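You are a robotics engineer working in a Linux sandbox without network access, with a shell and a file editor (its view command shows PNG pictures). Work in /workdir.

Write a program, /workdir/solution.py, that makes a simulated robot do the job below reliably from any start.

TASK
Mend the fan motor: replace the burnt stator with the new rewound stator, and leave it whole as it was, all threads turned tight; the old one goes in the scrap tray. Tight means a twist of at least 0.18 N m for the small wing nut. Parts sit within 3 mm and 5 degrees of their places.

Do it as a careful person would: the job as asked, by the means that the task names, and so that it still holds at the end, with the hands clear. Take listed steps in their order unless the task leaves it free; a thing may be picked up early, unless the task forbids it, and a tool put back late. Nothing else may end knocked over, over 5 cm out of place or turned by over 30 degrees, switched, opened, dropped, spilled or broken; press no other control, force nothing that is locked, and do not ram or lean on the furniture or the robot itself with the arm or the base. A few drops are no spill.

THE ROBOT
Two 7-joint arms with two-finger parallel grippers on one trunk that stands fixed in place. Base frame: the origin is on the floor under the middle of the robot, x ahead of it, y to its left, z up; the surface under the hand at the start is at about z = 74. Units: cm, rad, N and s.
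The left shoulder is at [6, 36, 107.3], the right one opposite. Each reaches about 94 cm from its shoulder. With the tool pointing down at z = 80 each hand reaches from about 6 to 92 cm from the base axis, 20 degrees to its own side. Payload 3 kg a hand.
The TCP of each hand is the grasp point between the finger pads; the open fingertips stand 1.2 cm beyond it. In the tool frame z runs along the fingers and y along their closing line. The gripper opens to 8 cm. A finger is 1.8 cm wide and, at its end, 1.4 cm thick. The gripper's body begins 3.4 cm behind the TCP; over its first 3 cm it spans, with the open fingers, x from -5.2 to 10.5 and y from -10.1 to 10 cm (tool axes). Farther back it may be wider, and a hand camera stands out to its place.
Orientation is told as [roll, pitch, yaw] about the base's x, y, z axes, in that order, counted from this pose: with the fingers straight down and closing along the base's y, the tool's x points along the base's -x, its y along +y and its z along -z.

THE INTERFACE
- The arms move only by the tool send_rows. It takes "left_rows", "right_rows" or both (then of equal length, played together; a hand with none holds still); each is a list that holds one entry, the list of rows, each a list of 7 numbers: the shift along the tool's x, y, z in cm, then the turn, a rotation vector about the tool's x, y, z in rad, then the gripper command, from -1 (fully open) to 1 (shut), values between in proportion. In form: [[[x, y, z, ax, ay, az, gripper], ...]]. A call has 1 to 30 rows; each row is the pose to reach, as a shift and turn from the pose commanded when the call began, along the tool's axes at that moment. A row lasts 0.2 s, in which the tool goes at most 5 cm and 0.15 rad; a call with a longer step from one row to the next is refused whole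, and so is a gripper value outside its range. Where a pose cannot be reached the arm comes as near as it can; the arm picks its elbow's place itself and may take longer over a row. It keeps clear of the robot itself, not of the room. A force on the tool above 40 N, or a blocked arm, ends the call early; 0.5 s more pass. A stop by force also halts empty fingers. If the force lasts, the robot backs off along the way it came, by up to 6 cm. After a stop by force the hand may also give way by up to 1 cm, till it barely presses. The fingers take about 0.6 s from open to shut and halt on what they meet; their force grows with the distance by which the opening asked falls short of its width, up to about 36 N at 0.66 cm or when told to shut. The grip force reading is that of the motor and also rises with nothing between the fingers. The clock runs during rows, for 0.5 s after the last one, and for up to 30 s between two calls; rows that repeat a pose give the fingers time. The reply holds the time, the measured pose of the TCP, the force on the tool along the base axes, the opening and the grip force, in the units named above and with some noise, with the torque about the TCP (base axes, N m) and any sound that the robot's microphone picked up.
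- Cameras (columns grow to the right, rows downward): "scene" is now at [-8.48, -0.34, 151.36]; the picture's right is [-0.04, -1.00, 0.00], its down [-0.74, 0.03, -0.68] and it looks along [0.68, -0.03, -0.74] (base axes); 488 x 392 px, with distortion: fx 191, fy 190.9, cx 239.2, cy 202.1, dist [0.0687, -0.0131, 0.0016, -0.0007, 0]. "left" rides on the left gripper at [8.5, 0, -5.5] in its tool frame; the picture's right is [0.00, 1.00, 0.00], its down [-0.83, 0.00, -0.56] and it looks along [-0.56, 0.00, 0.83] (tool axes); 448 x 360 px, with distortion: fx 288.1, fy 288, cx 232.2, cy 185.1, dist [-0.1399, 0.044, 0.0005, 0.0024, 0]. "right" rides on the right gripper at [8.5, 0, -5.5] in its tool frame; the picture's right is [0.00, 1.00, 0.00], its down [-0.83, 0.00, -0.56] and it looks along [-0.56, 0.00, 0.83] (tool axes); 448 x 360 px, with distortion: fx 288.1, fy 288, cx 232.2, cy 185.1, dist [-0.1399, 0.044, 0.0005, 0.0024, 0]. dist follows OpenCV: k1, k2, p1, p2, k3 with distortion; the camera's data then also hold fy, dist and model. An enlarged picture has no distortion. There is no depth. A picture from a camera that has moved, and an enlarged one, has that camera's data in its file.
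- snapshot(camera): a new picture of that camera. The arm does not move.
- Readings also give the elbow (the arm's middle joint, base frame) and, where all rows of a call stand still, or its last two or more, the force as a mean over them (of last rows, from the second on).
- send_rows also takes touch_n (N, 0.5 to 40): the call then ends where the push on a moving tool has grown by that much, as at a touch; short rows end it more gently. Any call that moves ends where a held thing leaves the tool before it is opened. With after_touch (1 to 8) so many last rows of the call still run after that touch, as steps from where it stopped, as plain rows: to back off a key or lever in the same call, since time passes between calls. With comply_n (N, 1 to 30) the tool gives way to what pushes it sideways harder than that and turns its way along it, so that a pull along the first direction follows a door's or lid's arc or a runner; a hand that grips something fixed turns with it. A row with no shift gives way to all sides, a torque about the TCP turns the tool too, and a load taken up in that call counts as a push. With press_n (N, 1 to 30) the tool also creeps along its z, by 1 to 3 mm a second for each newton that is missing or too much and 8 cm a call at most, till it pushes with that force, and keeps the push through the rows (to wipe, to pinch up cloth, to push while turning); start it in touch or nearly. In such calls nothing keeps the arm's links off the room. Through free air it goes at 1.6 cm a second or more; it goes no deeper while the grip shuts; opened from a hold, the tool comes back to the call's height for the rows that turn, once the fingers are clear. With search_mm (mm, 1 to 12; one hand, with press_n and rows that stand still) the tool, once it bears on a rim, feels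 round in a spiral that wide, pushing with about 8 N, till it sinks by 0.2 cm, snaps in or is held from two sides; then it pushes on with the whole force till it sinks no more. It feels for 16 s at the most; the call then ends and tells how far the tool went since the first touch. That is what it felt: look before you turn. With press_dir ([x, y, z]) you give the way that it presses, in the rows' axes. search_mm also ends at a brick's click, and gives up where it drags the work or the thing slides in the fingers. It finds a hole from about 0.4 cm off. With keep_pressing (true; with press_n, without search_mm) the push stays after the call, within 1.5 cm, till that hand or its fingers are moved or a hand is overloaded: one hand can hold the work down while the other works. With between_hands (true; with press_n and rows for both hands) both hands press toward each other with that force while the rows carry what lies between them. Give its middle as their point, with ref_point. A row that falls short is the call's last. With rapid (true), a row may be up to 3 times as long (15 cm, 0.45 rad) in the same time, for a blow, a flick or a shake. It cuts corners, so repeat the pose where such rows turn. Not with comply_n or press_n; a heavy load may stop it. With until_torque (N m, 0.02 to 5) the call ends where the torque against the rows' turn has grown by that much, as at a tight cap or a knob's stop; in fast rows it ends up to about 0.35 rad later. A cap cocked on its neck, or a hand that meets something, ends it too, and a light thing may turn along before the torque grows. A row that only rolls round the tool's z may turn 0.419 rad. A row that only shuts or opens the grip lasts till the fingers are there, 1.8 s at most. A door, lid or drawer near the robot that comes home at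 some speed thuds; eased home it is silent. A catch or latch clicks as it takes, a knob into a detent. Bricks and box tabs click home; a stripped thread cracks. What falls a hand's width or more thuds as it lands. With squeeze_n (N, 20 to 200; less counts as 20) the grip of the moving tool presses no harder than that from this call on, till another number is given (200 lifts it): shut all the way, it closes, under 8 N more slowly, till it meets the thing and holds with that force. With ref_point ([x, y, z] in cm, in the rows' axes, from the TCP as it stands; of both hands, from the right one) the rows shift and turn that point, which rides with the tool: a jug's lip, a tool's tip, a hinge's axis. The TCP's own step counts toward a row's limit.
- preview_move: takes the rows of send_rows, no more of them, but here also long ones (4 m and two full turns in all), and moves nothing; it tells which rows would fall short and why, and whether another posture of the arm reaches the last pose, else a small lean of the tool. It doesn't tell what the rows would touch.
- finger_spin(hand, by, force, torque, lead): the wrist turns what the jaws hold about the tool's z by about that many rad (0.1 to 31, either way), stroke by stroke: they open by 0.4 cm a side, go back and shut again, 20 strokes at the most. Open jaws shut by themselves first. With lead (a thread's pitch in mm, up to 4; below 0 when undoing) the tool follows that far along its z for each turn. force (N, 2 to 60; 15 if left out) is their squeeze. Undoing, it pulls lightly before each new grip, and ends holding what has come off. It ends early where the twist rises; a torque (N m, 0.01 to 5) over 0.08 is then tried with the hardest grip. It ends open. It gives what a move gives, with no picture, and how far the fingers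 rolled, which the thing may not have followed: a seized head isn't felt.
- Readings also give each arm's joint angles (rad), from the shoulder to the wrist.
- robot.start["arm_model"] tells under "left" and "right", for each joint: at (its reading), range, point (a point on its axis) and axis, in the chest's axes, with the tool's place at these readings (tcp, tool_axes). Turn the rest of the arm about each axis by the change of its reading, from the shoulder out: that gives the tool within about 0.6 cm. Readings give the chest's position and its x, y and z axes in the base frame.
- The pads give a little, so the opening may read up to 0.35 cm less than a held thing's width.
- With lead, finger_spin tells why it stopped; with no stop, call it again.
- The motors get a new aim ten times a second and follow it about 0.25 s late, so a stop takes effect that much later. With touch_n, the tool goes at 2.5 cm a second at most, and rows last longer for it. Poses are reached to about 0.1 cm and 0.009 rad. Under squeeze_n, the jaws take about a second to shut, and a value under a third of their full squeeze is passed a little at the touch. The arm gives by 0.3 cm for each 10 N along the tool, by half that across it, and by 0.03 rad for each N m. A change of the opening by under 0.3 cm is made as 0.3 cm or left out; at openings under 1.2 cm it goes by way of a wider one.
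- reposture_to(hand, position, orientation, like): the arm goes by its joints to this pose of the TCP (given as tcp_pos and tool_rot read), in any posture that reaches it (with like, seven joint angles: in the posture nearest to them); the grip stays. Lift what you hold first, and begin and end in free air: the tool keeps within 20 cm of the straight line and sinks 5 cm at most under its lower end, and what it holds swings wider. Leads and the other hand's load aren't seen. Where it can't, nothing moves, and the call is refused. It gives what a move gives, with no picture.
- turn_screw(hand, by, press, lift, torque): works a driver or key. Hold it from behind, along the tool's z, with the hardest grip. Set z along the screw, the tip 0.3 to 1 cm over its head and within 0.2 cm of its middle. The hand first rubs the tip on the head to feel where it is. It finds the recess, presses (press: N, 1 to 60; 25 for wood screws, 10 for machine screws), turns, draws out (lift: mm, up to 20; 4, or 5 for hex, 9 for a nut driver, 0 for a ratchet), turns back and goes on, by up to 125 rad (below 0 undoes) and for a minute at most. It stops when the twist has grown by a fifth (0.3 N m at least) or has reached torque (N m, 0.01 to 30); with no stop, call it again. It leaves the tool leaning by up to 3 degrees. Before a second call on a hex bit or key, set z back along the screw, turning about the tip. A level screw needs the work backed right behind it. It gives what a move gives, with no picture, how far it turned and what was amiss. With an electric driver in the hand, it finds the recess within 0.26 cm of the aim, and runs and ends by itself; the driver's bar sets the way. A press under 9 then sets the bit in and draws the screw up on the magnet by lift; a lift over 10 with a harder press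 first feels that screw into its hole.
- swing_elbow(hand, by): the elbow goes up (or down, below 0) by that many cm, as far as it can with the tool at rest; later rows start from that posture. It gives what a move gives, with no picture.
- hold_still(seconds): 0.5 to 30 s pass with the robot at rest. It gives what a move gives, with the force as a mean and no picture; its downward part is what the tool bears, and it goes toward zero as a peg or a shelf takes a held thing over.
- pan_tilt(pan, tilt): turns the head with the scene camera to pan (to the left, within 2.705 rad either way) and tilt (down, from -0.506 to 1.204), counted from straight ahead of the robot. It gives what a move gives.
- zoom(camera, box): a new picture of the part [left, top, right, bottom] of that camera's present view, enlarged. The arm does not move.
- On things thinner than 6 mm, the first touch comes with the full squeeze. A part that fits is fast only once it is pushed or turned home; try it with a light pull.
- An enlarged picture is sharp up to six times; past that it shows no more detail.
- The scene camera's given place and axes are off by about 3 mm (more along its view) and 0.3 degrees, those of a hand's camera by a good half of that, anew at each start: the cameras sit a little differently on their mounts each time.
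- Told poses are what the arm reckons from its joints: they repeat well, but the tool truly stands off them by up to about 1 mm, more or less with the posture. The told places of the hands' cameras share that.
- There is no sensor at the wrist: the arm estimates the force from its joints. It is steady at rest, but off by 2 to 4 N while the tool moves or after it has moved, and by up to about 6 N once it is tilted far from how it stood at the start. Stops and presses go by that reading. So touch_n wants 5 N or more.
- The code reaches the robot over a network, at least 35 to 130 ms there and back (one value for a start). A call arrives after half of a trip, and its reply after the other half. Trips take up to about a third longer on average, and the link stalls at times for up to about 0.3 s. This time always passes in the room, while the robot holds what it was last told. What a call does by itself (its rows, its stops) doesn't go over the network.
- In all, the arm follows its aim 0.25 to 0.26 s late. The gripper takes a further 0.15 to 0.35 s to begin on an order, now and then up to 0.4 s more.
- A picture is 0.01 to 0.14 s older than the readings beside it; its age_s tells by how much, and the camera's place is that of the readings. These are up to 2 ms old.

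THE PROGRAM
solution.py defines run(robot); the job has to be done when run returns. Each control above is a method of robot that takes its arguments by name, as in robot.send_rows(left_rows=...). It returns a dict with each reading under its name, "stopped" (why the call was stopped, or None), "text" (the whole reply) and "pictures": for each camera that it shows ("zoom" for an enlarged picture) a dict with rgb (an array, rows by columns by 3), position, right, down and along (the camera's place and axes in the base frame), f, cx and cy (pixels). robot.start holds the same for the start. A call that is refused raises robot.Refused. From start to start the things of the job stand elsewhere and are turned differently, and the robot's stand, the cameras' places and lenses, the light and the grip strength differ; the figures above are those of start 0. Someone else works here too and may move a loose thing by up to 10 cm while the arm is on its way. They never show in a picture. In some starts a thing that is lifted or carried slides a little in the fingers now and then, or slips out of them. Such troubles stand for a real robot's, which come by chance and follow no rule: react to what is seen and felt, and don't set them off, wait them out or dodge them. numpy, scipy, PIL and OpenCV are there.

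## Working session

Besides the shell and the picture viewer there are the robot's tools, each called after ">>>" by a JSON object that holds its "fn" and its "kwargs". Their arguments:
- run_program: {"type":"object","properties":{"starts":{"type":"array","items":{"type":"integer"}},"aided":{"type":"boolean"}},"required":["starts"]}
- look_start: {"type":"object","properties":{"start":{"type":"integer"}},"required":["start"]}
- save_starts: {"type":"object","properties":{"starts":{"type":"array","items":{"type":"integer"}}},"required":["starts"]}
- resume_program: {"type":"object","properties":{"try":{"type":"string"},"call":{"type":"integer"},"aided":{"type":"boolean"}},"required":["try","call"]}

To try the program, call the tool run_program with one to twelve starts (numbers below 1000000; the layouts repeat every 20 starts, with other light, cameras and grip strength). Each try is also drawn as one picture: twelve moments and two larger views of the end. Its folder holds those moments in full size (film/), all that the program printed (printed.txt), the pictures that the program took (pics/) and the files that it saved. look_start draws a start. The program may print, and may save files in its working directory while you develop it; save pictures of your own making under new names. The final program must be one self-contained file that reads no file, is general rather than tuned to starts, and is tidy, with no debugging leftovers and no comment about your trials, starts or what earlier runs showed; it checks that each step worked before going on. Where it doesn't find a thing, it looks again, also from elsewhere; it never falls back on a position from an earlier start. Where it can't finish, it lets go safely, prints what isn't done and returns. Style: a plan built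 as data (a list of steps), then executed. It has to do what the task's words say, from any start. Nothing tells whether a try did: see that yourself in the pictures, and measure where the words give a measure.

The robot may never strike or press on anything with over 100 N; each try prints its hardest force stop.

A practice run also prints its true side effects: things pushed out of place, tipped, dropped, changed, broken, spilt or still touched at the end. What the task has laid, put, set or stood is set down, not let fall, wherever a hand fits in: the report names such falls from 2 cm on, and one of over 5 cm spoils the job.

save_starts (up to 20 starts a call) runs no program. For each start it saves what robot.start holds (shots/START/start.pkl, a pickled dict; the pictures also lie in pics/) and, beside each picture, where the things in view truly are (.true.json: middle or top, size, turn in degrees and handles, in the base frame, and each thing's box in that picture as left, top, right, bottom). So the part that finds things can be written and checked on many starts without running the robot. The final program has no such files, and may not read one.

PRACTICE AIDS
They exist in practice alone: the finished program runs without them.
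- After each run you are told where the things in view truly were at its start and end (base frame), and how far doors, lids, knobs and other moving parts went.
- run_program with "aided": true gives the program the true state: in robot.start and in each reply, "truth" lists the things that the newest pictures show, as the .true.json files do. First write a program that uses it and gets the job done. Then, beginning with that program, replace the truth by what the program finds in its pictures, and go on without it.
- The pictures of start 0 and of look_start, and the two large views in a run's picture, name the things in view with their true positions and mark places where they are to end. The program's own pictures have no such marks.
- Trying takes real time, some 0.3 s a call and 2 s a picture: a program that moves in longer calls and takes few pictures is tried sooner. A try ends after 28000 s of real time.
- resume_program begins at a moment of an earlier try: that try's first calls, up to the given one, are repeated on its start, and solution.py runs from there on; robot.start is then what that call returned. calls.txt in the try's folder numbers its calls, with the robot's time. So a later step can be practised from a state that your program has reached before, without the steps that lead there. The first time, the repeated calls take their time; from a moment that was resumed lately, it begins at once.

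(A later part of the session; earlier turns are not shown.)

```bash
cd /workdir && cat src/c_vision.py
```

```text
# ---------------------------------------------------------------- outlines

def circle(radius, height, side=0, at=(0, 0), count=48):
    """Samples of an edge: point, direction, and the brighter side (1 the left or inner, -1 the other, 0 either)."""
    turns = np.arange(count) * 2 * np.pi / count
    return np.array([(*(vec(*at, height) + radius * toward(a)), *toward(a + np.pi / 2), side) for a in turns])


def lines(corners, spacing, side=0):
    samples = []
    for a, b in zip(np.array(corners, float), np.array(corners[1:], float)):
        count = max(round(norm(b - a) / spacing), 1)
        samples += [(*(a + (b - a) * (k + 0.5) / count), *((b - a) / norm(b - a)), side) for k in range(count)]
    return np.array(samples)


def turned(edges, angle):
    turn = spin(up(angle)).T
    return np.hstack([edges[:, :3] @ turn, edges[:, 3:6] @ turn, edges[:, 6:]])


class Outline:
    """What a thing shows: fixed edges, the flanks of rods, and solids that hide what lies behind them.

    Rods and solids are upright cylinders (x, y, radius, bottom, top). Detail is in pixels per cm.
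    The outline repeats after a turn by the period; a fit counts from the least score on.
    """

    def __init__(self, detail, least, edges, solids=(), rods=(), period=0.0):
        self.detail, self.least, self.edges, self.rods, self.period = detail, least, np.vstack(edges), rods, period
        self.solids = np.array([*solids, *rods], float).reshape(-1, 5)
        self.middle = self.edges[:, :3].mean(0)
        self.extent = norm(self.edges[:, :3] - self.middle).max()
        rims = [circle(radius, z, at=(x, y), count=16) for x, y, radius, low, high in self.solids for z in (*np.arange(low, high, 1.0), high)]
        self.points = np.vstack([np.zeros((1, 7)), self.edges, *rims])[:, :3]
        x, y, radius, bottom, top = self.solids.T
        self.bulk = np.average([x, y, (bottom + top) / 2], 1, radius ** 2 * (top - bottom)) if len(x) else self.middle

    def seen_from(self, eye):
        edges = [self.edges]
        for x, y, radius, bottom, top in self.rods:
            sight = level(eye - vec(x, y, 0))
            for way in (-1, 1) if norm(sight) > 1.5 * radius else ():
                foot = vec(x, y, 0) + radius * toward(np.arctan2(sight[1], sight[0]) + way * np.arccos(radius / norm(sight)))
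                edges.append(lines([foot + up(bottom), foot + up(top)], (top - bottom) / 14))
        return np.vstack(edges)


def hidden(points, eye, solids):
    """Which of the points lie behind one of the solids."""
    ray, start = (eye - points)[:, None], points[:, None, :2] - solids[:, :2]
    rise = np.where(abs(ray[..., 2]) < 1e-6, 1e-6, ray[..., 2])
    ends = np.clip([(solids[:, k] + skin - points[:, 2:]) / rise for k, skin in ((3, 0.03), (4, -0.03))], 0, 1)
    low, high = ends.min(0), ends.max(0)
    nearest = np.clip(-(start * ray[..., :2]).sum(-1) / ((ray[..., :2] ** 2).sum(-1) + 1e-9), low, high)
    return ((high > low) & (norm(start + nearest[..., None] * ray[..., :2]) < solids[:, 2] - 0.025)).any(1)


def finger_solids(width):
    parts = [(-0.3, 0.72, 0.72, -1, 1.1), (0.3, 0.72, 0.72, -1, 1.1), (0, 1.3, 1.1, -2.2, -0.6), (0, 2.0, 1.3, -5, -2)]
    return np.array([(x, way * (y + width / 2), *rest) for x, y, *rest in parts for way in (-1, 1)])


WING = [(0.7, 0.19), (1.01, 0.29), (1.66, 0.94), (1.675, 1.46), (1.525, 1.71), (1.05, 1.725), (0.54, 0.86)]
LUG = [(7.05, 1.16), (8.4, 0.9), (8.9, 0.39)]
PAD = [(0.9, 4.91, 0.7), (0.9, 4.91, -0.55), (0.9, 4.79, -0.55), (0.9, 3.88, -1.49)]
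STUDS = [(*(STUD_RADIUS * toward(angle))[:2], 0.29, 5.4, STUD_TOP - 0.15) for angle in STUD_ANGLES]
RIM = [(7.99 * x - 0.9 * dx, 8.46 * y - 0.9 * dy, 2.6) for x, y, dx, dy in
       ((1, -1, 0, -1), (1, 1, 0, 1), (1, 1, 1, 0), (-1, 1, -1, 0), (-1, 1, 0, 1), (-1, -1, 0, -1), (-1, -1, -1, 0), (1, -1, 1, 0))]
EAR = np.vstack([lines([(x, y, 3.2) for x, y in LUG + [(x, -y) for x, y in LUG[::-1]]], 0.25), circle(0.375, 3.2, 0, (STUD_RADIUS, 0), 12)])

OUTLINES = {
    'housing': Outline(7, 0.45, [circle(8.98, 5.2, count=64), circle(5.36, 5.8, -1, count=64), *[circle(0.19, 9.74, 0, stud[:2], 8) for stud in STUDS]],
                       [(0, 0, 8.9, 1, 5.15)], STUDS, 120 * DEG),
    'stator': Outline(8, 0.42, [circle(0.481, 11.68, -1, count=32), circle(0.747, 11.55, count=32),
                          *[circle(0.35, 2.85, -1, 1.927 * toward(a * DEG)[:2], 14) for a in range(30, 360, 60)]],
                      [(0, 0, 5.1, 1.5, 2.8), (0, 0, 0.9, 2.8, 4.2)], [(0, 0, 0.746, 4.3, 11.53)], 60 * DEG),
    'shaft': Outline(20, 0.4, [circle(0.481, 11.68, -1), circle(0.747, 11.55)]),
    'bearing': Outline(18, 0.42, [circle(1.507, 0.79, -1), circle(1.066, 0.83, 1), circle(0.818, 0.67, count=24), circle(1.752, 0.92)], [(0, 0, 1.7, 0, 0.65)]),
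    'ring': Outline(18, 0.5, [circle(1.494, 0.68, count=64), circle(0.777, 0.7)], [(0, 0, 1.48, 0, 0.65)]),
    'cover': Outline(8, 0.42, [circle(4.605, 3.04, 1, count=64), circle(5.19, 3.035, -1, count=64), circle(7.1, 2.53), circle(0.835, 4.93, -1, count=24),
                         *[turned(EAR, angle) for angle in STUD_ANGLES]],
                     [(0, 0, 7.0, 0, 2.4), (0, 0, 2.25, 2.4, 4.85), *[(*stud[:2], 0.85, 2.7, 3.1) for stud in STUDS]], period=120 * DEG),
    'capacitor': Outline(14, 0.46, [circle(1.237, 1.21, count=32), circle(0.756, 1.4, count=24), circle(1.232, 0.07, count=32),
                              circle(1.355, 1.48, 1, (CAN, 0)), circle(1.31, 5.14, 0, (CAN, 0)), circle(1.36, 0.03, 0, (CAN, 0), 32)],
                         rods=[(0, 0, 1.227, 0.1, 1.2), (CAN, 0, 1.352, 0.05, 5.1)], period=360 * DEG),
    'nut': Outline(22, 0.38, [circle(0.648, 0.755, count=32), circle(0.341, 0.755, count=20), circle(0.685, 0.015, count=24),
                        *[lines([(way * x, y, z) for x, z in WING], 0.12) for way in (-1, 1) for y in (-0.143, 0.143)]],
                   [(0, 0, 0.66, 0.05, 0.72), *[(way * x, 0, 0.14, np.interp(x, (0.7, 1, 1.6), (0.25, 0.35, 1.0)), min(1.7 * x - 0.2, 1.67))
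                                                for way in (-1, 1) for x in np.arange(0.7, 1.6, 0.11)]], period=180 * DEG),
    'stud': Outline(30, 0.38, [circle(0.199, 1.29, count=24), circle(0.397, 0, -1, count=24)], rods=[(0, 0, 0.299, 0.05, 1.15)]),
    'tray': Outline(4, 0.65, [lines(RIM + RIM[:1], 0.5)], period=180 * DEG),
    'leaflet': Outline(2, 0.6, [lines([(0, -21, 0), (0, 21, 0), (13.5, 21, 26.5), (13.5, -21, 26.5), (0, -21, 0)], 0.8, -1)], period=360 * DEG),
    'fingers': Outline(20, 0.6, [lines([(x, way * y, z) for x, y, z in PAD], 0.06, way) for way in (-1, 1)]),
}


# ---------------------------------------------------------------- pictures

def camera_pose(picture):
    return Pose(picture['position'], np.array([picture['right'], picture['down'], picture['along']]).T)


class View:
    """A picture without distortion, with its camera and with the solids that may stand in the way."""

    def __init__(self, picture, screens=()):
        self.pose = camera_pose(picture)
        self.f, self.centre = picture['f'], vec(picture['cx'], picture['cy'])
        self.rgb = cv2.GaussianBlur(picture['rgb'].astype(np.float32), (0, 0), 0.8)
        self.size, self.screens = vec(*self.rgb.shape[1::-1]), screens

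    def project(self, points):
        local = self.pose.inv() @ points
        return self.centre + self.f * local[..., :2] / np.maximum(local[..., 2:], 0.1)

    def ground(self, pixels, height):
        """The points at that height which these pixels show."""
        rays = np.insert((pixels - self.centre) / self.f, 2, 1.0, axis=-1) @ self.pose.R.T
        return self.pose.p + rays * (height - self.pose.p[2]) / np.minimum(rays[..., 2:], -0.01)

    def shows(self, point):
        return (abs(self.project(point) - self.size / 2) < self.size / 2).all()

    def scale(self, point):
        return self.f / (self.pose.inv() @ point)[2]

    def edges(self, outline, pose):
        """The outline's visible samples: their points, pixels, normals in the picture, and brighter sides."""
        edges = outline.seen_from(pose.inv() @ self.pose.p)
        points = pose @ edges[:, :3]
        pixels = self.project(points)
        along = self.project(points + 0.01 * edges[:, 3:6] @ pose.R.T) - pixels
        seen = (pixels > 3).all(1) & (pixels < self.size - 4).all(1)
        for place, solids in [(pose, outline.solids), *self.screens]:
            seen[seen] = ~hidden(place.inv() @ points[seen], place.inv() @ self.pose.p, solids)
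        normals = along[:, ::-1] * (1, -1) / (norm(along)[:, None] + 1e-9)
        return points[seen], pixels[seen], normals[seen], edges[seen, 6]

    def share_seen(self, outline, pose):
        """How much of the side that the thing turns to the camera is in the picture and not behind something."""
        eye = pose.inv() @ self.pose.p
        return len(self.edges(outline, pose)[0]) / (~hidden(outline.seen_from(eye)[:, :3], eye, outline.solids)).sum()

    def edge_offsets(self, pixels, normals, sides, reach):
        """How far along each normal the likeliest edge lies, and how clear it is."""
        steps = np.arange(-2 * np.ceil(reach) - 2, 2 * np.ceil(reach) + 3) / 2
        profile = 0
        for aside in (-1.5, 0, 1.5):
            track = (pixels + aside * normals[:, ::-1] * (-1, 1))[:, None] + steps[:, None] * normals[:, None]
            profile = profile + cv2.remap(self.rgb, track.astype(np.float32), None, cv2.INTER_LINEAR, borderMode=cv2.BORDER_REPLICATE)
        slope = (profile[:, 2:] - profile[:, :-2]) / (profile.mean((1, 2), keepdims=True) + 45)
        slope = np.sqrt((slope ** 2).mean(2)) * (slope.mean(2) * sides[:, None] >= 0)
        before, middle, after, steps = slope[:, :-2], slope[:, 1:-1], slope[:, 2:], steps[2:-2]
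        clear = (middle >= np.maximum(before, after)) * middle / (middle + 0.03)
        peak = np.arange(len(pixels)), np.argmax(clear * np.exp(-0.5 * (steps / reach) ** 2), 1)
        rest = (after - before)[peak] / np.maximum((2 * middle - before - after)[peak], 1e-6)
        return steps[peak[1]] + np.clip(rest, -1, 1) / 4, clear[peak]


class Matcher:
    """Rates poses of an outline by how well its edges run along those of a scaled-down view."""

    def __init__(self, view, outline, point, reach, coarse=1.0):
        self.view, self.outline = view, outline
        self.zoom = min(outline.detail / coarse / view.scale(point), 1.0)
        self.step = 2.5 / (self.zoom * view.scale(point) * outline.extent)
        self.reach = int(reach * view.scale(point) * self.zoom) + 2
        small = np.log(cv2.resize(view.rgb, None, fx=self.zoom, fy=self.zoom, interpolation=cv2.INTER_AREA) + 12)
        dx, dy = (cv2.Sobel(small, -1, *order) / 8 for order in ((1, 0), (0, 1)))
        power = (dx ** 2 + dy ** 2).mean(2) + 0.02 ** 2
        field = [dx.mean(2) / np.sqrt(power), dy.mean(2) / np.sqrt(power), (dx ** 2 - dy ** 2).mean(2) / power, 2 * (dx * dy).mean(2) / power]
        self.field = np.pad(np.stack(field, -1), [(self.reach + 1,) * 2] * 2 + [(0, 0)])

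    def slide(self, pose, reach=None):
        """The best score within reach (in pixels) of the pose, and the pose shifted level to where it is found."""
        reach = self.reach if reach is None else min(reach, self.reach)
        points, pixels, normals, sides = self.view.edges(self.outline, pose)
        if len(points) < 20:
            return 0.0, pose
        (x, y), half = normals.T, 1 - abs(sides) / 2
        weights = np.stack([sides * x / 2, sides * y / 2, half * (x * x - y * y), half * 2 * x * y], 1).astype(np.float32)
        u, v = np.round((pixels + 0.5) * self.zoom - 0.5).astype(int).T + self.reach + 1 - reach
        windows = np.lib.stride_tricks.sliding_window_view(self.field, (2 * reach + 1,) * 2, (0, 1))
        scores = np.tensordot(weights, windows[v, u], 2) / (len(points) + 15)
        shift = vec(*np.unravel_index(scores.argmax(), scores.shape)[::-1]) - reach
        middle = points.mean(0)
        return float(scores.max()), pose.moved(self.view.ground(self.view.project(middle) + shift / self.zoom, middle[2]) - middle)


COARSE = 1.6


def nudged(pose, change, pivot):
    turn = spin(change[3:])
    return Pose(pivot + change[:3] + turn @ (pose.p - pivot), turn @ pose.R)


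def steps_over(limit, step):
    return np.arange(-(limit // step), limit // step + 1) * step


def variants(matcher, pose, height=0.0, tilt=0.0, yaw=0.0):
    """Poses that show in the same part of the view, and differ from this one by up to that much."""
    outline, eye, step = matcher.outline, matcher.view.pose.p, matcher.step
    pivot, slender = pose @ outline.middle, max(np.ptp(outline.edges[:, 2]) / outline.extent, 1)
    tilts = steps_over(tilt, 2 * step / slender)
    return [nudged(pose, vec(*(eye - pivot) * share, *(vec(x, y, 0) + turn * pose.R[:, 2])), pivot)
            for share in steps_over(height / abs(eye - pivot)[2], 0.8 * step)
            for turn in steps_over(min(yaw, outline.period / 2), step) for x in tilts for y in tilts]


def leaders(fits, outline, count):
    """The best of the scored poses, without those that lie close to a better one."""
    poses = []
    for _, pose in sorted(fits, key=first, reverse=True):
        if len(poses) < count and all(norm(pose @ outline.points - other @ outline.points).mean() > 4 / outline.detail for other in poses):
            poses.append(pose)
    return poses


def rough_fit(matcher, pose, spread, step):
    """Betters a pose that was found with coarser steps, in tilt, in yaw and in height."""
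    for limits in ((0, spread.tilt, 0), (0, 0, min(spread.yaw, step + spread.tilt / 2)), (spread.height / 2, 0, 0)):
        _, pose = max((matcher.slide(variant, 6) for variant in variants(matcher, pose, *limits)), key=first)
    return pose


def fine_fit(view, outline, pose, guess, spread):
    """Draws the outline onto the nearest edges of the view, held to the guess as far as the spread says."""
    doubt = vec(spread.aside, spread.aside, spread.height, spread.tilt, spread.tilt, max(spread.yaw, 0.01)) / 2
    for share in (2.5, 1.8, 1.2, 0.8, 0.6, 0.6):
        pivot = pose @ outline.middle
        points, pixels, normals, sides = view.edges(outline, pose)
        if len(points) < 20:
            break
        reach = max(share * view.scale(pivot) / outline.detail, 1.5)
        offsets, clear = view.edge_offsets(pixels, normals, sides, reach)
        pull = np.insert(normals, 2, -(normals * (pixels - view.centre)).sum(1) / view.f, axis=1) @ view.pose.R.T
        pull *= view.f / (view.pose.inv() @ points)[:, 2:]
        slopes = np.hstack([pull, np.cross(points - pivot, pull)])
        weight = clear * 25 / len(points) / max(0.012 * view.scale(pivot), 0.4) ** 2
        away, change = vec(*(pivot - guess @ outline.middle), *rotvec(pose.R @ guess.R.T)), np.zeros(6)
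        for _ in range(5):
            trust = weight / (1 + ((offsets - slopes @ change) * 3 / reach) ** 2)
            change = np.linalg.solve(slopes.T * trust @ slopes + np.diag(doubt ** -2), slopes.T * trust @ offsets - away / doubt ** 2)
        pose = nudged(pose, change, pivot)
    return pose


def locate(view, outline, guess, spread):
    """The pose near the guess that fits the view best, and its score between 0 and 1."""
    if not 0 < view.scale(guess @ outline.middle) < view.f / 3:
        return 0.0, guess
    coarse, fine = (Matcher(view, outline, guess @ outline.middle, spread.aside, k) for k in (COARSE, 1))
    fits = [coarse.slide(pose) for pose in variants(coarse, guess, spread.height, 0, spread.yaw)]
    poses = [rough_fit(fine, pose, spread, coarse.step) for pose in leaders(fits, outline, 4)]
    return max((fine.slide(fine_fit(view, outline, pose, guess, spread), 0) for pose in [guess, *poses]), key=first)


def scan(view, outline, point, reach, tilts):
    """The best fit of a thing that rests on the point's level, at one of the tilts and in any yaw."""
    matcher, starts, fits = Matcher(view, outline, point, reach, COARSE), [], []
    for tilt in tilts:
        turns = [spin(up(yaw)) @ spin((tilt * DEG, 0, 0)) for yaw in np.arange(0, 2 * np.pi if tilt else outline.period + 1e-3, matcher.step)]
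        height = point[2] - (outline.points @ turns[0][2]).min() + turns[0][2] @ outline.bulk
        middle = view.ground(view.project(point), height)
        starts += leaders([matcher.slide(Pose(middle - turn @ outline.bulk, turn)) for turn in turns], outline, 3)
    near = Spread(0.1 * outline.extent, min(0.1 * outline.extent, 0.5), 14 if outline.extent < 9 else 1, 6)
    for start in starts:
        score, pose = locate(view, outline, start, near)
        unlikely = 0.06 * (pose.tilt > 150 * DEG)
        fits.append((score * min(view.share_seen(outline, pose) / 0.8, 1) - unlikely, pose))
    return max(fits, key=first)


def levelled(kind, pose):
    """Takes out a tilt that is too small to be told from such a thing's outline."""
    if kind in ('stator', 'cover') or pose.tilt > 6 * DEG:
        return pose
    middle = OUTLINES[kind].middle
    return upright(pose @ middle, pose.yaw) @ Pose(-middle)


GRID = 0.4
AREA = np.stack(np.meshgrid(np.arange(10, 110, GRID), np.arange(-75, 75, GRID), [0], indexing='ij'), -1)[:, :, 0]


def bare_mat(view, cells):
    """Which cells of a level grid are in the picture, and which of them show the mat's green."""
    pixels = view.project(cells)
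    shown = ((pixels > 1) & (pixels < view.size - 2)).all(-1)
    blur = norm(cells[0, 1] - cells[0, 0]) / 3 * view.scale(view.ground(view.size / 2, cells[0, 0, 2]))
    colours = np.log(cv2.remap(cv2.GaussianBlur(view.rgb, (0, 0), blur), pixels.astype(np.float32), None, cv2.INTER_LINEAR) + 12)
    green = colours[..., 1] - colours[..., 0]
    return shown, shown & (green > 0.55 * np.percentile(green[shown | ~shown.any()], 85))


def at_cells(grid, points):
    """The values of a grid over AREA at these points."""
    cells = np.clip(np.round((points - AREA[0, 0])[..., :2] / GRID).astype(int), 0, np.array(grid.shape) - 1)
    return grid[cells[..., 0], cells[..., 1]]


def stands_out(view, outline, pose, table, room):
    """From 0 to 1, how well the mat shows all round the thing and not through it. Bare metal mirrors some of it."""
    steps = np.linspace(-2, 2, 60) * outline.extent
    cells = view.ground(view.project(pose @ outline.bulk), table) + np.stack(np.meshgrid(steps, steps, [0]), -1)[:, :, 0]
    shown, mat = bare_mat(view, cells)
    shown &= at_cells(room, cells) > 0.5
    points, eye, mat = pose.inv() @ cells[shown], pose.inv() @ view.pose.p, mat[shown]
    within, near, far = (hidden(points, eye, outline.solids + vec(0, 0, 1, -1, 1) * by) for by in (0, 0.25, 0.8))
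    return min(2.5 * (within & ~mat).sum() / (within.sum() + 1), (far & ~near & mat).sum() / ((far & ~near).sum() + 1))


def depth_within(mask):
    return cv2.distanceTransform(np.pad(mask, 1).astype(np.uint8), cv2.DIST_L2, 5)[1:-1, 1:-1] * GRID


def bench_of(mat):
    """For each cell, how far it lies within the outline of the mat."""
    wide = cv2.morphologyEx(mat.astype(np.uint8), cv2.MORPH_OPEN, np.ones((15, 15)))
    contours = cv2.findContours(wide, cv2.RETR_EXTERNAL, cv2.CHAIN_APPROX_SIMPLE)[0]
    if not contours:
        raise Trouble('the bench is not seen')
    return depth_within(cv2.fillConvexPoly(0 * wide, cv2.convexHull(max(contours, key=cv2.contourArea)), 1))


def blobs(mask, thickness, spacing):
    """Points that cover the parts of the mask which are that thick, the thickest first."""
    depth, points = depth_within(mask), []
    while depth.max() >= thickness / 2:
        points.append(AREA[np.unravel_index(depth.argmax(), depth.shape)])
        depth[norm(AREA - points[-1]) < spacing + depth.max() / 2] = 0
    return points


class Camera:
    def __init__(self, link, name, arm=None):
        self.link, self.name, self.arm = link, name, arm
        self.lens = link.robot.start['pictures'][name]
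        pose = camera_pose(self.lens)
        self.mount = self.carrier.inv() @ pose
        self.offset = pose.R.T @ (pose.p - self.carrier.p)

    @property
    def carrier(self):
        return self.arm.pose if self.arm else Pose()

    def look(self, points, others=()):
        """An enlarged picture that just holds the points."""
        lens = self.lens
        size, focal = vec(*lens['rgb'].shape[1::-1]), vec(lens['f'], lens.get('fy', lens['f']))
        local = (self.carrier @ self.mount).inv() @ points
        rays = np.clip(local[:, :2] / np.maximum(local[:, 2:], 0.5), -0.65 * size / focal, 0.65 * size / focal)
        bent = cv2.projectPoints(np.insert(rays, 2, 1, axis=1), np.zeros(3), np.zeros(3), np.eye(3), vec(*lens.get('dist', [0] * 5)))[0]
        pixels = np.clip(bent[:, 0] * focal + (lens['cx'], lens['cy']), 0, size)
        half = size / 2 * np.clip((np.ptp(pixels, axis=0) / size).max(), 1 / 6, 1)
        middle = np.clip((pixels.min(0) + pixels.max(0)) / 2, half, size - half)
        box = [float(x) for x in (*(middle - half), *(middle + half))]
        screens = [(thing.pose, OUTLINES[thing.kind].solids) for thing in others if thing.kind in OUTLINES]
        if self.arm:
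            screens.append((self.arm.pose, finger_solids(self.arm.width)))
        view = View(self.link.call('zoom', camera=self.name, box=box)['pictures']['zoom'], screens)
        view.pose.p = self.carrier.p + view.pose.R @ self.offset
        return view

    def frame(self, outline, pose, spread, others):
        corners = box_points((-1, -1, -1), (1, 1, 1), 9) * (vec(spread.aside, spread.aside, spread.height) * 0.7 + 0.2)
        return self.look(np.vstack([pose @ outline.edges[::3, :3] + corner for corner in corners]), others)

    def calibrate(self):
        """Learns where the camera truly sits, from the look of its own open fingers."""
        outline, spread = OUTLINES['fingers'], Spread(0.7, 0.7, 0.01, 0)
        view = self.frame(outline, self.arm.pose, spread, ())
        view.screens = ()
        score, pose = locate(view, outline, self.arm.pose, spread)
        if score < outline.least:
            raise Trouble(f'the {self.name} camera does not see its fingers')
        self.offset = view.pose.R.T @ (view.pose.p - pose.p)

    def fit(self, kind, guess, spread, others):
        """The score and the pose of such a thing near the guess."""
        outline = OUTLINES[kind]
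        view = self.frame(outline, guess, spread, others)
        if kind == 'stator':
            spread = Spread(spread.aside, spread.height, spread.tilt / DEG, 30)
        score, pose = locate(view, outline, guess, spread)
        if kind == 'stator':
            pose = pose @ upright(up(0), -(guess.inv() @ pose).yaw)
        return score, levelled(kind, pose)

    def measure(self, kind, guess, spread, others):
        """The pose of such a thing near the guess, or None."""
        score, pose = self.fit(kind, guess, spread, others)
        return pose if score > OUTLINES[kind].least else None

    def spot(self, kind, point, reach, tilts, room, others):
        """The score and the pose of such a thing that rests near the point."""
        outline = OUTLINES[kind]
        span = outline.extent + reach
        view = self.look(point + box_points((-span, -span, 0), (span, span, outline.points[:, 2].max()), 99), others)
        score, pose = scan(view, outline, point, reach, tilts)
        if outline.extent < 4.5:
            score -= np.interp(stands_out(view, outline, pose, point[2], room), (0.55, 0.8), (0.15, 0))
        return score, levelled(kind, pose)
```

```bash
cd /workdir && sed -n 1,480p src/d_job.py
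```

```text
# ---------------------------------------------------------------- the bench

MARGINS = (2.0, 1.2, 0.6, 0.2)
STATIONS = ((0, 0), None, (-8, 20), (-8, -20), (14, 8), (-14, 0))


class Bench:
    """Knows where the things are, and moves the hands among them."""

    def __init__(self, robot):
        self.link = Link(robot)
        self.arms = [Arm(self.link, 'left'), Arm(self.link, 'right')]
        self.eyes = {arm: Camera(self.link, arm.side, arm) for arm in self.arms}
        self.head = Camera(self.link, 'scene')
        self.table = 74.0
        self.room = None    # for each cell of AREA, its distance from the bench's edge
        self.things = {}
        self.places = {}    # where the parts belong, in the housing's frame

    # ---- where things are

    @property
    def housing(self):
        return self.things['housing']

    def add(self, name, kind, pose, mounted=False):
        self.things[name] = Thing(name, kind, pose, mounted)
        return self.things[name]

    def others(self, thing):
        for arm in self.arms:
            if arm.load:
                arm.load.pose = arm.pose @ arm.hold.inv()
        return [other for other in self.things.values() if other is not thing]

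    def terrain(self, margin, without=(), floor=-1.0, berth=0.0):
        """The things that no hand holds, with the margin round each and a further berth round the loose parts."""
        left_out = [*without, *(arm.load for arm in self.arms)]
        return Terrain({thing: margin + berth * (thing.name in self.places and not thing.mounted)
                        for thing in self.things.values() if thing not in left_out}, self.table + floor)

    def place_of(self, thing):
        return self.housing.pose @ self.places[thing.name]

    def measure(self, arm, thing, spread=None):
        """Measures the thing with that hand's camera. Tells whether it is seen."""
        others = self.others(thing)
        pose = self.eyes[arm].measure(thing.kind, thing.pose, spread or thing.spread, others)
        if pose:
            thing.pose, thing.spread = pose, RESTING
        return bool(pose)

    def see_load(self, arm):
        """Measures how the thing sits in the fingers, farther afield while it does not fit well. Tells whether it is seen."""
        thing, others = arm.load, self.others(arm.load)
        least = OUTLINES[thing.kind].least
        best, guess = least, thing.pose
        for spread in (HELD, SLID, SWUNG):
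            score, pose = self.eyes[arm].fit(thing.kind, guess, spread, others)
            if score > best:
                best, thing.pose = score + 0.03, pose
            if best > least + 0.12:
                break
        arm.take(thing)
        return best > least

    def check_load(self, arm):
        if not self.see_load(arm):
            raise Trouble(f'the {arm.load.name} is not seen in the fingers')

    def move_motor(self, point, yaw):
        shift = upright(level(point) + up(self.table), yaw) @ upright(self.housing.pose.p, self.housing.pose.yaw).inv()
        for thing in self.things.values():
            if thing.mounted:
                thing.pose = shift @ thing.pose

    def see_motor(self, arm, spread=CREPT):
        """Measures the motor, which may creep in its cradle, by its cover or else by its housing."""
        part = self.things['cover'] if self.things['cover'].mounted else self.housing
        pose = self.eyes[arm].measure(part.kind, self.place_of(part), spread, self.others(part))
        if not pose:
            raise Trouble('the motor is not seen')
        self.move_motor(pose.p, pose.yaw)

    def inspect(self, thing, spread=None):
        """Measures a thing from above, or looks for it."""
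        for _ in range(3):
            if self.measure(self.look_over(thing.pose.p, 27), thing, spread):
                return
            self.find(thing)
        raise Trouble(f'the {thing.name} is not seen from above')

    # ---- searching

    def look_over(self, point, height):
        """Brings a free hand's camera over the point, or as near as it gets. Tells the arm."""
        for arm in sorted(self.arms, key=lambda arm: norm(arm.shoulder - point)):
            x, y = np.clip(point[0], 36, 70), np.clip(point[1] * arm.sign + 4, -12, 50) * arm.sign
            pose = hand_pose((x, y, self.table + height), arm.sign * 90 * DEG, 40 * DEG)
            if not arm.load and self.reaches(arm, [pose]):
                self.travel(arm, pose, 8)
                return arm
        raise Trouble('no hand can look there')

    def oddities(self, camera, known):
        """The camera's view of the bench, and the cells that show neither the mat nor a known thing."""
        view = camera.look(AREA[::20, ::20].reshape(-1, 3) + up(self.table))
        shown, mat = bare_mat(view, AREA + up(self.table))
        if self.room is None:
            self.room = bench_of(mat)
        odd = shown & ~mat & (self.room > 1.5)
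        screens = [(t.pose, [(x, y, radius, -2, top) for x, y, radius, top in t.shape.columns]) for t in known]
        for pose, solids in screens + view.screens:
            odd[odd] = ~hidden(pose.inv() @ (AREA[odd] + up(self.table)), pose.inv() @ view.pose.p, solids + vec(0, 0, 0.6, 0, 0.4))
        return view, odd

    def nooks(self, thing):
        """Points on and close round the things near this one's last place, each at the height of what is there."""
        floors = cv2.medianBlur(self.terrain(0, [thing], 0).under(AREA), 5)
        near = (self.terrain(4.5, [thing], 0).under(AREA) > self.table + 0.1) & (norm(AREA - level(thing.pose.p)) < 17)
        return (AREA + floors[..., None] * up(1))[::12, ::12][near[::12, ::12]]

    def sightings(self, camera, thing, support):
        """Scored poses in which the camera sees such a thing: on the open mat, in its place, and on or by other things."""
        others, extent = self.others(thing), OUTLINES[thing.kind].extent
        reach = 0.6 * extent + 1.5
        view, odd = self.oddities(camera, [other for other in others if other.kind in OUTLINES])

        def spotted(points, count):
            points = sorted(filter(view.shows, points), key=lambda point: norm(level(point - thing.pose.p)))
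            return (camera.spot(thing.kind, point, reach, thing.shape.rests, self.room, others) for point in points[:count])

        blots = blobs(odd, 0.45 * extent, reach)
        yield from spotted([view.ground(view.project(point + up(self.table)), self.table + support) for point in blots], 8)
        if thing.name in self.places:
            way, floor = (thing.shape.entry - thing.shape.seat) / 2, (thing.pose @ OUTLINES[thing.kind].points)[:, 2].min()
            yield camera.fit(thing.kind, self.place_of(thing).moved(up(way)), Spread(0.8, way + 0.5, 12, 180), others)
            yield from spotted([level(thing.pose.p) + up(max(floor, self.table)), *self.nooks(thing)], 30)

    def lookouts(self, thing, camera):
        """That camera as it stands, then cameras over the thing's last place, in the head and round about."""
        if camera:
            yield camera
        for station in STATIONS:
            if station is None:
                self.clear_hands()
            yield self.eyes[self.look_over(thing.pose.p + (*station, 0), 30)] if station else self.head

    def find(self, thing, camera=None, support=0.0):
        """Looks for the thing. A faint likeness of a part counts only once other views have shown no better one."""
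        outline, twins = OUTLINES[thing.kind], [other for other in self.others(thing) if other.kind == thing.kind]
        best, pose, doubt = outline.least, None, 0.1 * (thing.name in self.places)
        for camera in self.lookouts(thing, camera):
            for score, option in self.sightings(camera, thing, support):
                if score > best and all(norm(level(option.p - twin.pose.p)) > 1.5 for twin in twins):
                    best, pose = score, option
                if best > outline.least + 0.2 - doubt / 2:
                    break
            if pose and best > outline.least + doubt:
                return self.note_find(thing, pose)
            doubt = max(doubt - 0.05, 0)
        raise Trouble(f'the {thing.name} is not to be seen')

    def note_find(self, thing, pose):
        period = OUTLINES[thing.kind].period
        if pose.tilt < 30 * DEG and period:
            pose = pose @ upright(up(0), wrap(pose.yaw, thing.pose.yaw, period) - pose.yaw)
        thing.pose, thing.spread = pose, ROUGH
        if thing.name in self.places:
            thing.mounted = norm(level(pose.p - self.place_of(thing).p)) < 0.6 and pose.tilt < 20 * DEG

    # ---- moving about

    def other(self, arm):
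        return self.arms[arm is self.arms[0]]

    def travel(self, arm, goal, opening=None):
        """Goes to the goal, no higher over the things than it has to."""
        if goal is not arm.home:
            self.rest(self.other(arm))
        points = hand_points(max(arm.width, opening or 0))
        if arm.load:
            points = np.vstack([points, arm.hold.inv() @ arm.load.underside()])
        terrain = self.terrain(1.2, berth=0 if arm.load else 6)
        route = arm.route(arm.pose, goal)
        need = np.array([pose.p[2] + terrain.overlap(pose @ points) + (1.2 if arm.load else 2.2) for pose in route])
        apart = abs(np.arange(len(route))[:, None] - np.arange(len(route)))
        heights = (need - 0.8 * np.maximum(apart - 4, 0)).max(1)
        route = [pose.moved(up(max(height - pose.p[2], 0))) for pose, height in zip(route, heights)]
        if route[0].p[2] > arm.pose.p[2] + 0.3:
            arm.go(route[0], 2.5)
        if opening is not None:
            arm.opening = opening
        arm.follow(route[2:-1:2] + route[-1:], 3.5)
        if route[-1].p[2] > goal.p[2] + 0.1 and goal is not arm.home:
            arm.go(goal, 1.5)

    def rest(self, arm):
        if norm(level(arm.pose.p - arm.home.p)) > 3 or arm.pose.p[2] < arm.home.p[2] - 3 or arm.pose.gap(arm.home)[1] > 0.2:
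            self.travel(arm, arm.home)

    def clear_hands(self):
        for arm in self.arms:
            self.rest(arm)

    def reaches(self, arm, poses):
        self.rest(self.other(arm))
        return arm.reaches(poses)

    def effort(self, arm, pose):
        """How awkward the pose is for the arm."""
        leaning = pose.R[2, 2] > -0.87 and pose.R[2, 0] > 0
        yaw = arm.yaw_of(pose) * arm.sign / DEG
        awkward = abs(yaw - 90) / 45 if leaning else abs(yaw + 30) / 135
        stretch = norm(level(pose.p - arm.shoulder))
        if abs(yaw + 50) > 174 or stretch > 80 or pose.p[1] * arm.sign < -28:
            return np.inf
        if awkward > 1.01:
            awkward = 2.5 if leaning or pose.R[2, 2] > -0.97 else np.inf
        wrist = pose @ up(-21)
        cramped, far_out = max(32 - norm(level(wrist - arm.shoulder)), 0), max(abs(wrist[1]) - 52, 0)
        return awkward ** 2 + stretch / 30 + cramped / 2 + far_out / 4

    def grips(self, thing):
        """Ways to hold the thing: arms, with tool poses in the thing's own frame."""
        shape = thing.shape
        yaws = shape.grip_yaws or np.arange(0, 360, 10) * DEG - thing.pose.yaw
        return [(arm, hand_pose(shape.grip, yaw, shape.lean)) for arm in self.arms for yaw in yaws]

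    def choose(self, thing, targets, ways):
        """An arm, a hold and one of the targets, with room for the hand at both ends. None if there is no such way."""
        hand, terrains = hand_points(thing.shape.opening), [self.terrain(margin, [thing]) for margin in MARGINS]

        def crowding(pose):
            return next((0.3 * k * k for k, terrain in enumerate(terrains) if terrain.clearance(pose, hand) > MARGINS[k] / 2), np.inf)

        options, best = [], []
        for arm, hold in ways:
            start = 0 if arm.load else self.effort(arm, thing.pose @ hold) + crowding(thing.pose @ hold)
            if start < np.inf:
                options += [(start + cost + self.effort(arm, target @ hold), arm, hold, target) for cost, target in targets]
        for cost, arm, hold, target in sorted(options, key=first):
            if cost >= (best[-1][0] if len(best) == 80 else np.inf):
                break
            best = sorted(best + [(cost + crowding(target @ hold), arm, hold, target)], key=first)[:80]
        for cost, arm, hold, target in best[:3] + best[3::6]:
            source, goal = thing.pose @ hold, target @ hold
            if cost < np.inf and self.reaches(arm, [source.moved(up(8)), source, source.moved(up(8)), goal.moved(up(8)), goal]):
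                return arm, hold, target
        return None

    def free_points(self, thing):
        """Points on the mat with their costs, which grow with the way from the motor and near the edge and other things."""
        radius = thing.shape.radius
        heights = self.terrain(0, [thing]).under(AREA) - self.table
        to_any, to_tall = (depth_within(heights < height) for height in (0, 4.5))
        costs = norm(AREA - level(self.place_of(thing).p)) / 20
        for distance, wanted in ((self.room, 16), (to_any - radius, 7), (to_tall, 12)):
            costs += (np.maximum(wanted - distance, 0) / 5) ** 2
        usable = (to_any > radius + 1.2) & (self.room > radius + 1)
        usable, costs, points = (grid[::7, ::7] for grid in (usable, costs, AREA + up(self.table)))
        return sorted(zip(costs[usable], points[usable]), key=first)[:120]

    def spots(self, thing):
        return [(cost + abs(turn) / 3, upright(point, thing.pose.yaw + turn))
                for cost, point in self.free_points(thing) for turn in np.arange(-90, 91, 30) * DEG]

    def seats(self, thing):
        """The thing's place in the motor, in each of the turns that it may have there."""
        place = self.place_of(thing)
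        turns = [0.0] if thing.kind in ('cover', 'capacitor') else np.arange(-180, 180, 15) * DEG
        return [(0.0, place.turned(turn)) for turn in turns]

    # ---- taking and setting down

    def hover(self, thing):
        """How far over its hold a thing is looked at."""
        if thing.mounted and thing.shape.lean:
            return self.table + 18.5 - thing.pose.p[2] - thing.shape.grip[2]
        return {'nut': 4.5, 'cover': 9.0}.get(thing.kind, 6.5)

    def look_down_on(self, arm, thing, hold):
        """Hovers over the hold and measures the thing from there. Tells whether it lies as was thought."""
        before = thing.pose
        self.travel(arm, (thing.pose @ hold).moved(up(self.hover(thing))), thing.shape.opening)
        if not self.measure(arm, thing):
            self.find(thing, self.eyes[arm])
            return False
        far, bent = before.gap(thing.pose)
        return far < 1.2 and bent < 10 * DEG

    def way_for(self, thing, targets):
        """An arm, a hold and one of the targets. A thing that lies badly for that is first set right."""
        for _ in range(6):
            way = thing.pose.tilt < 40 * DEG and self.choose(thing, targets(thing), self.grips(thing))
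            if way:
                return way
            if not thing.mounted:
                self.set_right(thing)
        raise Trouble(f'no hand has room to move the {thing.name}')

    def approach(self, thing, targets):
        """Brings a hand over the thing, ready to take it to one of the targets."""
        for _ in range(4):
            arm, hold, target = self.way_for(thing, targets)
            if self.look_down_on(arm, thing, hold):
                return arm, hold, target
        raise Trouble(f'the {thing.name} does not lie ready to be taken')

    def grasp(self, arm, thing, hold):
        def pose():
            held = thing.pose @ hold
            return hand_pose(held.p, held.yaw, thing.shape.lean) if thing.pose.tilt < 6 * DEG else held

        touched = arm.go(pose().moved(up(2.2)), 0.5, touch_n=12)
        if not (touched or thing.mounted or self.measure(arm, thing)):
            raise Trouble(f'the {thing.name} is no longer under the hand')
        if touched or arm.follow([pose().moved(up(2.2)), pose().moved(up(0.25))], 0.5, touch_n=12):
            raise Trouble(f'the fingers met something at the {thing.name}')
        self.shut_on(arm, thing, pose())

    def shut_on(self, arm, thing, pose, any_width=False):
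        arm.settle(pose, 0.07)
        arm.set_fingers(0)
        if not (self.grips_now(arm, thing) or any_width and arm.width > 0.15):
            raise Trouble(f'the fingers missed the {thing.name}')
        arm.take(thing)

    def grips_now(self, arm, thing):
        return abs(arm.width - thing.shape.grip_width) < 0.3

    def lift(self, arm):
        """Draws the load straight up, off whatever it sits on."""
        thing, start = arm.load, arm.pose
        clear = self.table + thing.shape.entry + 0.8 - (start @ arm.hold.inv()).p[2] if thing.mounted else 3.0
        if arm.go(start.moved(up(0.8)), 0.3, touch_n=12 if thing.kind == 'nut' else 35):
            self.let_go(arm)
            raise Trouble(f'the {thing.name} does not come free')
        arm.go(start.moved(up(max(clear, 1.5))), 1.2)
        thing.mounted = False

    def pick_up(self, arm, thing, hold):
        self.grasp(arm, thing, hold)
        self.lift(arm)
        self.check_load(arm)

    def release(self, arm):
        """Lets the load go and rises. Tells whether it is seen where it was left."""
        thing = arm.load
        thing.pose, arm.load = arm.pose @ arm.hold.inv(), None
        arm.set_fingers(thing.shape.opening)
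        arm.shift(up(self.hover(thing)))
        return self.measure(arm, thing)

    def touch_down(self, arm, goal):
        """Lowers the hand to the goal, or till it is sure to bear on something."""
        for newtons in (6, 9, 12):
            arm.go(goal.moved(up(-0.6)), 0.2, touch_n=newtons)
            if arm.pose.p[2] < goal.p[2] + 0.35:
                return

    def set_down(self, arm, target):
        thing = arm.load
        self.travel(arm, (target @ arm.hold).moved(up(1.5)))
        self.see_load(arm)
        goal = target @ arm.hold
        goal = goal.moved(up(max(self.table + tip_depth(goal) - goal.p[2], 0)))
        arm.go(goal.moved(up(0.8)), 0.7)
        self.touch_down(arm, goal)
        if not self.release(arm):
            self.find(thing, self.eyes[arm])

    def target_for_load(self, arm, targets):
        way = self.choose(arm.load, targets(arm.load), [(arm, arm.hold)])
        return way and way[2]

    def lay_aside(self, arm):
        target = arm.load.pose.tilt < 20 * DEG and self.target_for_load(arm, self.spots)
        if not target:
            return self.tip_up(arm)
        self.set_down(arm, target)

    # ---- a thing that has fallen over, or lies too close to another

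    def first_with_room(self, thing, options):
        """Of options (cost, arm, tool pose, opening), the best for which the hand has room and reach."""
        terrain, tried = self.terrain(0.2, [thing], 0.15), []
        for cost, arm, pose, opening in sorted(options, key=first):
            if cost == np.inf or len(tried) == 40:
                break
            if any(arm is other and far < 2 and bent < 17 * DEG for other, (far, bent) in ((a, pose.gap(p)) for a, p in tried)):
                continue
            if terrain.clearance(pose, hand_points(opening)) > 0:
                if self.reaches(arm, [pose.moved(up(8)), pose]):
                    return arm, pose, opening
                tried.append((arm, pose))
        raise Trouble(f'no hand has room to set the {thing.name} right')

    def odd_grips(self, thing):
        """Holds with a level closing line, down to what the thing lies on. Those cost least in which it can best be stood up."""
        points, (wings, _, axis) = thing.pose @ OUTLINES[thing.kind].points, thing.pose.R.T
        waist, floor = thing.pose @ vec(*(thing.shape.waist or thing.shape.grip)), points[:, 2].min()
        across = np.cross(up(1), axis) if abs(axis[2]) < 0.9 else wings
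        for turn, lean, aside in product(np.arange(0, 360, 15) * DEG, np.arange(-30, 50, 10) * DEG, np.arange(-2, 2.1, 0.4)):
            yaw = np.arctan2(across[1], across[0]) + turn
            pose = hand_pose(waist + aside * toward(yaw), yaw, lean)
            pose = pose.moved(up(max(floor + tip_depth(pose) + 0.05 - waist[2], 0)))
            (x, y, z), (off, _, ahead) = (pose.inv() @ points).T, pose.inv() @ waist
            y, between_pads = y[(abs(x) < 1.1) & (z < TIP)], (abs(x) < 0.7) & (z < TIP - 0.2)
            if between_pads.mean() > 0.08 and np.ptp(y) < 6.8:
                pose = pose.moved(pose.R[:, 1] * (y.min() + y.max()) / 2)
                top = pose.R.T @ axis
                lean_back = np.clip(np.arctan2(top[0], -top[2]), -30 * DEG, 50 * DEG)
                tilt_left = np.arccos(np.clip(top @ (np.sin(lean_back), 0, -np.cos(lean_back)), -1, np.cos(15 * DEG)))
                cost = 10 * tilt_left + 2 * abs(lean) + 6 * abs(top[1]) + abs(np.sin(2 * turn)) + 3 * abs(off) + 3 * max(ahead - 0.7, 0)
                for arm in self.arms:
                    yield cost + self.effort(arm, pose), arm, pose, np.ptp(y) + 1.2

    def set_right(self, thing):
        """Takes the thing any way that there is room for, and stands it on a free spot."""
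        arm, pose, _ = self.first_with_room(thing, self.odd_grips(thing))
        if not self.look_down_on(arm, thing, thing.pose.inv() @ pose):
            return
        arm, pose, opening = self.first_with_room(thing, self.odd_grips(thing))
        self.travel(arm, pose.moved(up(self.hover(thing))), opening)
        arm.go(pose.moved(up(2.2)), 0.5, touch_n=12)
        arm.settle(pose.moved(up(2.0)), 0.07)
        if pose.p[2] - tip_depth(pose) < self.table + 0.3:
            self.touch_down(arm, pose)
            arm.ease()
        else:
            arm.go(pose, 0.3, touch_n=8)
        self.shut_on(arm, thing, arm.pose, any_width=True)
        self.lift(arm)
        self.see_load(arm)
        self.tip_up(arm)

    def tip_up(self, arm):
        """Sets the load down as nearly upright as the hand can lean, on a free spot from which it can go to its seat."""
        thing, options = arm.load, []
        onward = [(hand, hold) for hand, hold in self.grips(thing)[::1 if thing.shape.grip_yaws else 3]
                  if any(self.effort(hand, seat @ hold) < np.inf for _, seat in self.seats(thing))]
        for (cost, point), yaw in product(self.free_points(thing)[:90:3], np.arange(-135, 136, 45) * DEG):
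            poses = [hand_pose(point, yaw, lean * DEG) for lean in range(-40, 61, 5)]
            lying = [pose @ arm.hold.inv() for pose in poses]
            standing = upright(point, min(lying, key=lambda pose: pose.tilt).yaw)
            cost += min([9, *(self.effort(hand, standing @ hold) for hand, hold in onward)])
            for pose, turned in zip(poses, lying):
                pose = pose.moved(up(max(point[2] - (turned @ OUTLINES[thing.kind].points)[:, 2].min(), tip_depth(pose))))
                options.append((cost + 12 * max(turned.tilt, 8 * DEG) + abs(pose.R[2, 0]) + self.effort(arm, pose), arm, pose, arm.width + 1.5))
        _, goal, opening = self.first_with_room(thing, options)
        self.travel(arm, goal.moved(up(2)))
        self.touch_down(arm, goal)
        thing.pose, arm.load = arm.pose @ arm.hold.inv(), None
        arm.set_fingers(min(opening, 8))
        arm.shift(up(6))
        arm.set_fingers(8)
        self.find(thing, self.eyes[arm])

    # ---- after a mishap

    def let_go(self, arm):
        """Opens the fingers a little and draws the hand up."""
        if arm.load:
            arm.load.pose, arm.load = arm.pose @ arm.hold.inv(), None
        arm.ease()
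        arm.set_fingers(min(arm.width + 1.5, 8))
        arm.shift(up(3), slack=4)

    def free_hands(self):
        """Sets down what is held, and tells what was lost."""
        lost = []
        for arm in self.arms:
            thing = arm.load
            if thing and arm.width < 0.12:
                lost.append(thing)
            elif thing and not (thing.kind == 'bearing' and thing.mounted and thing.pose.p[2] < self.table + thing.shape.entry - 0.3):
                self.lift(arm)
                self.lay_aside(arm)
            if arm.pose.gap(arm.home)[0] > 3:
```

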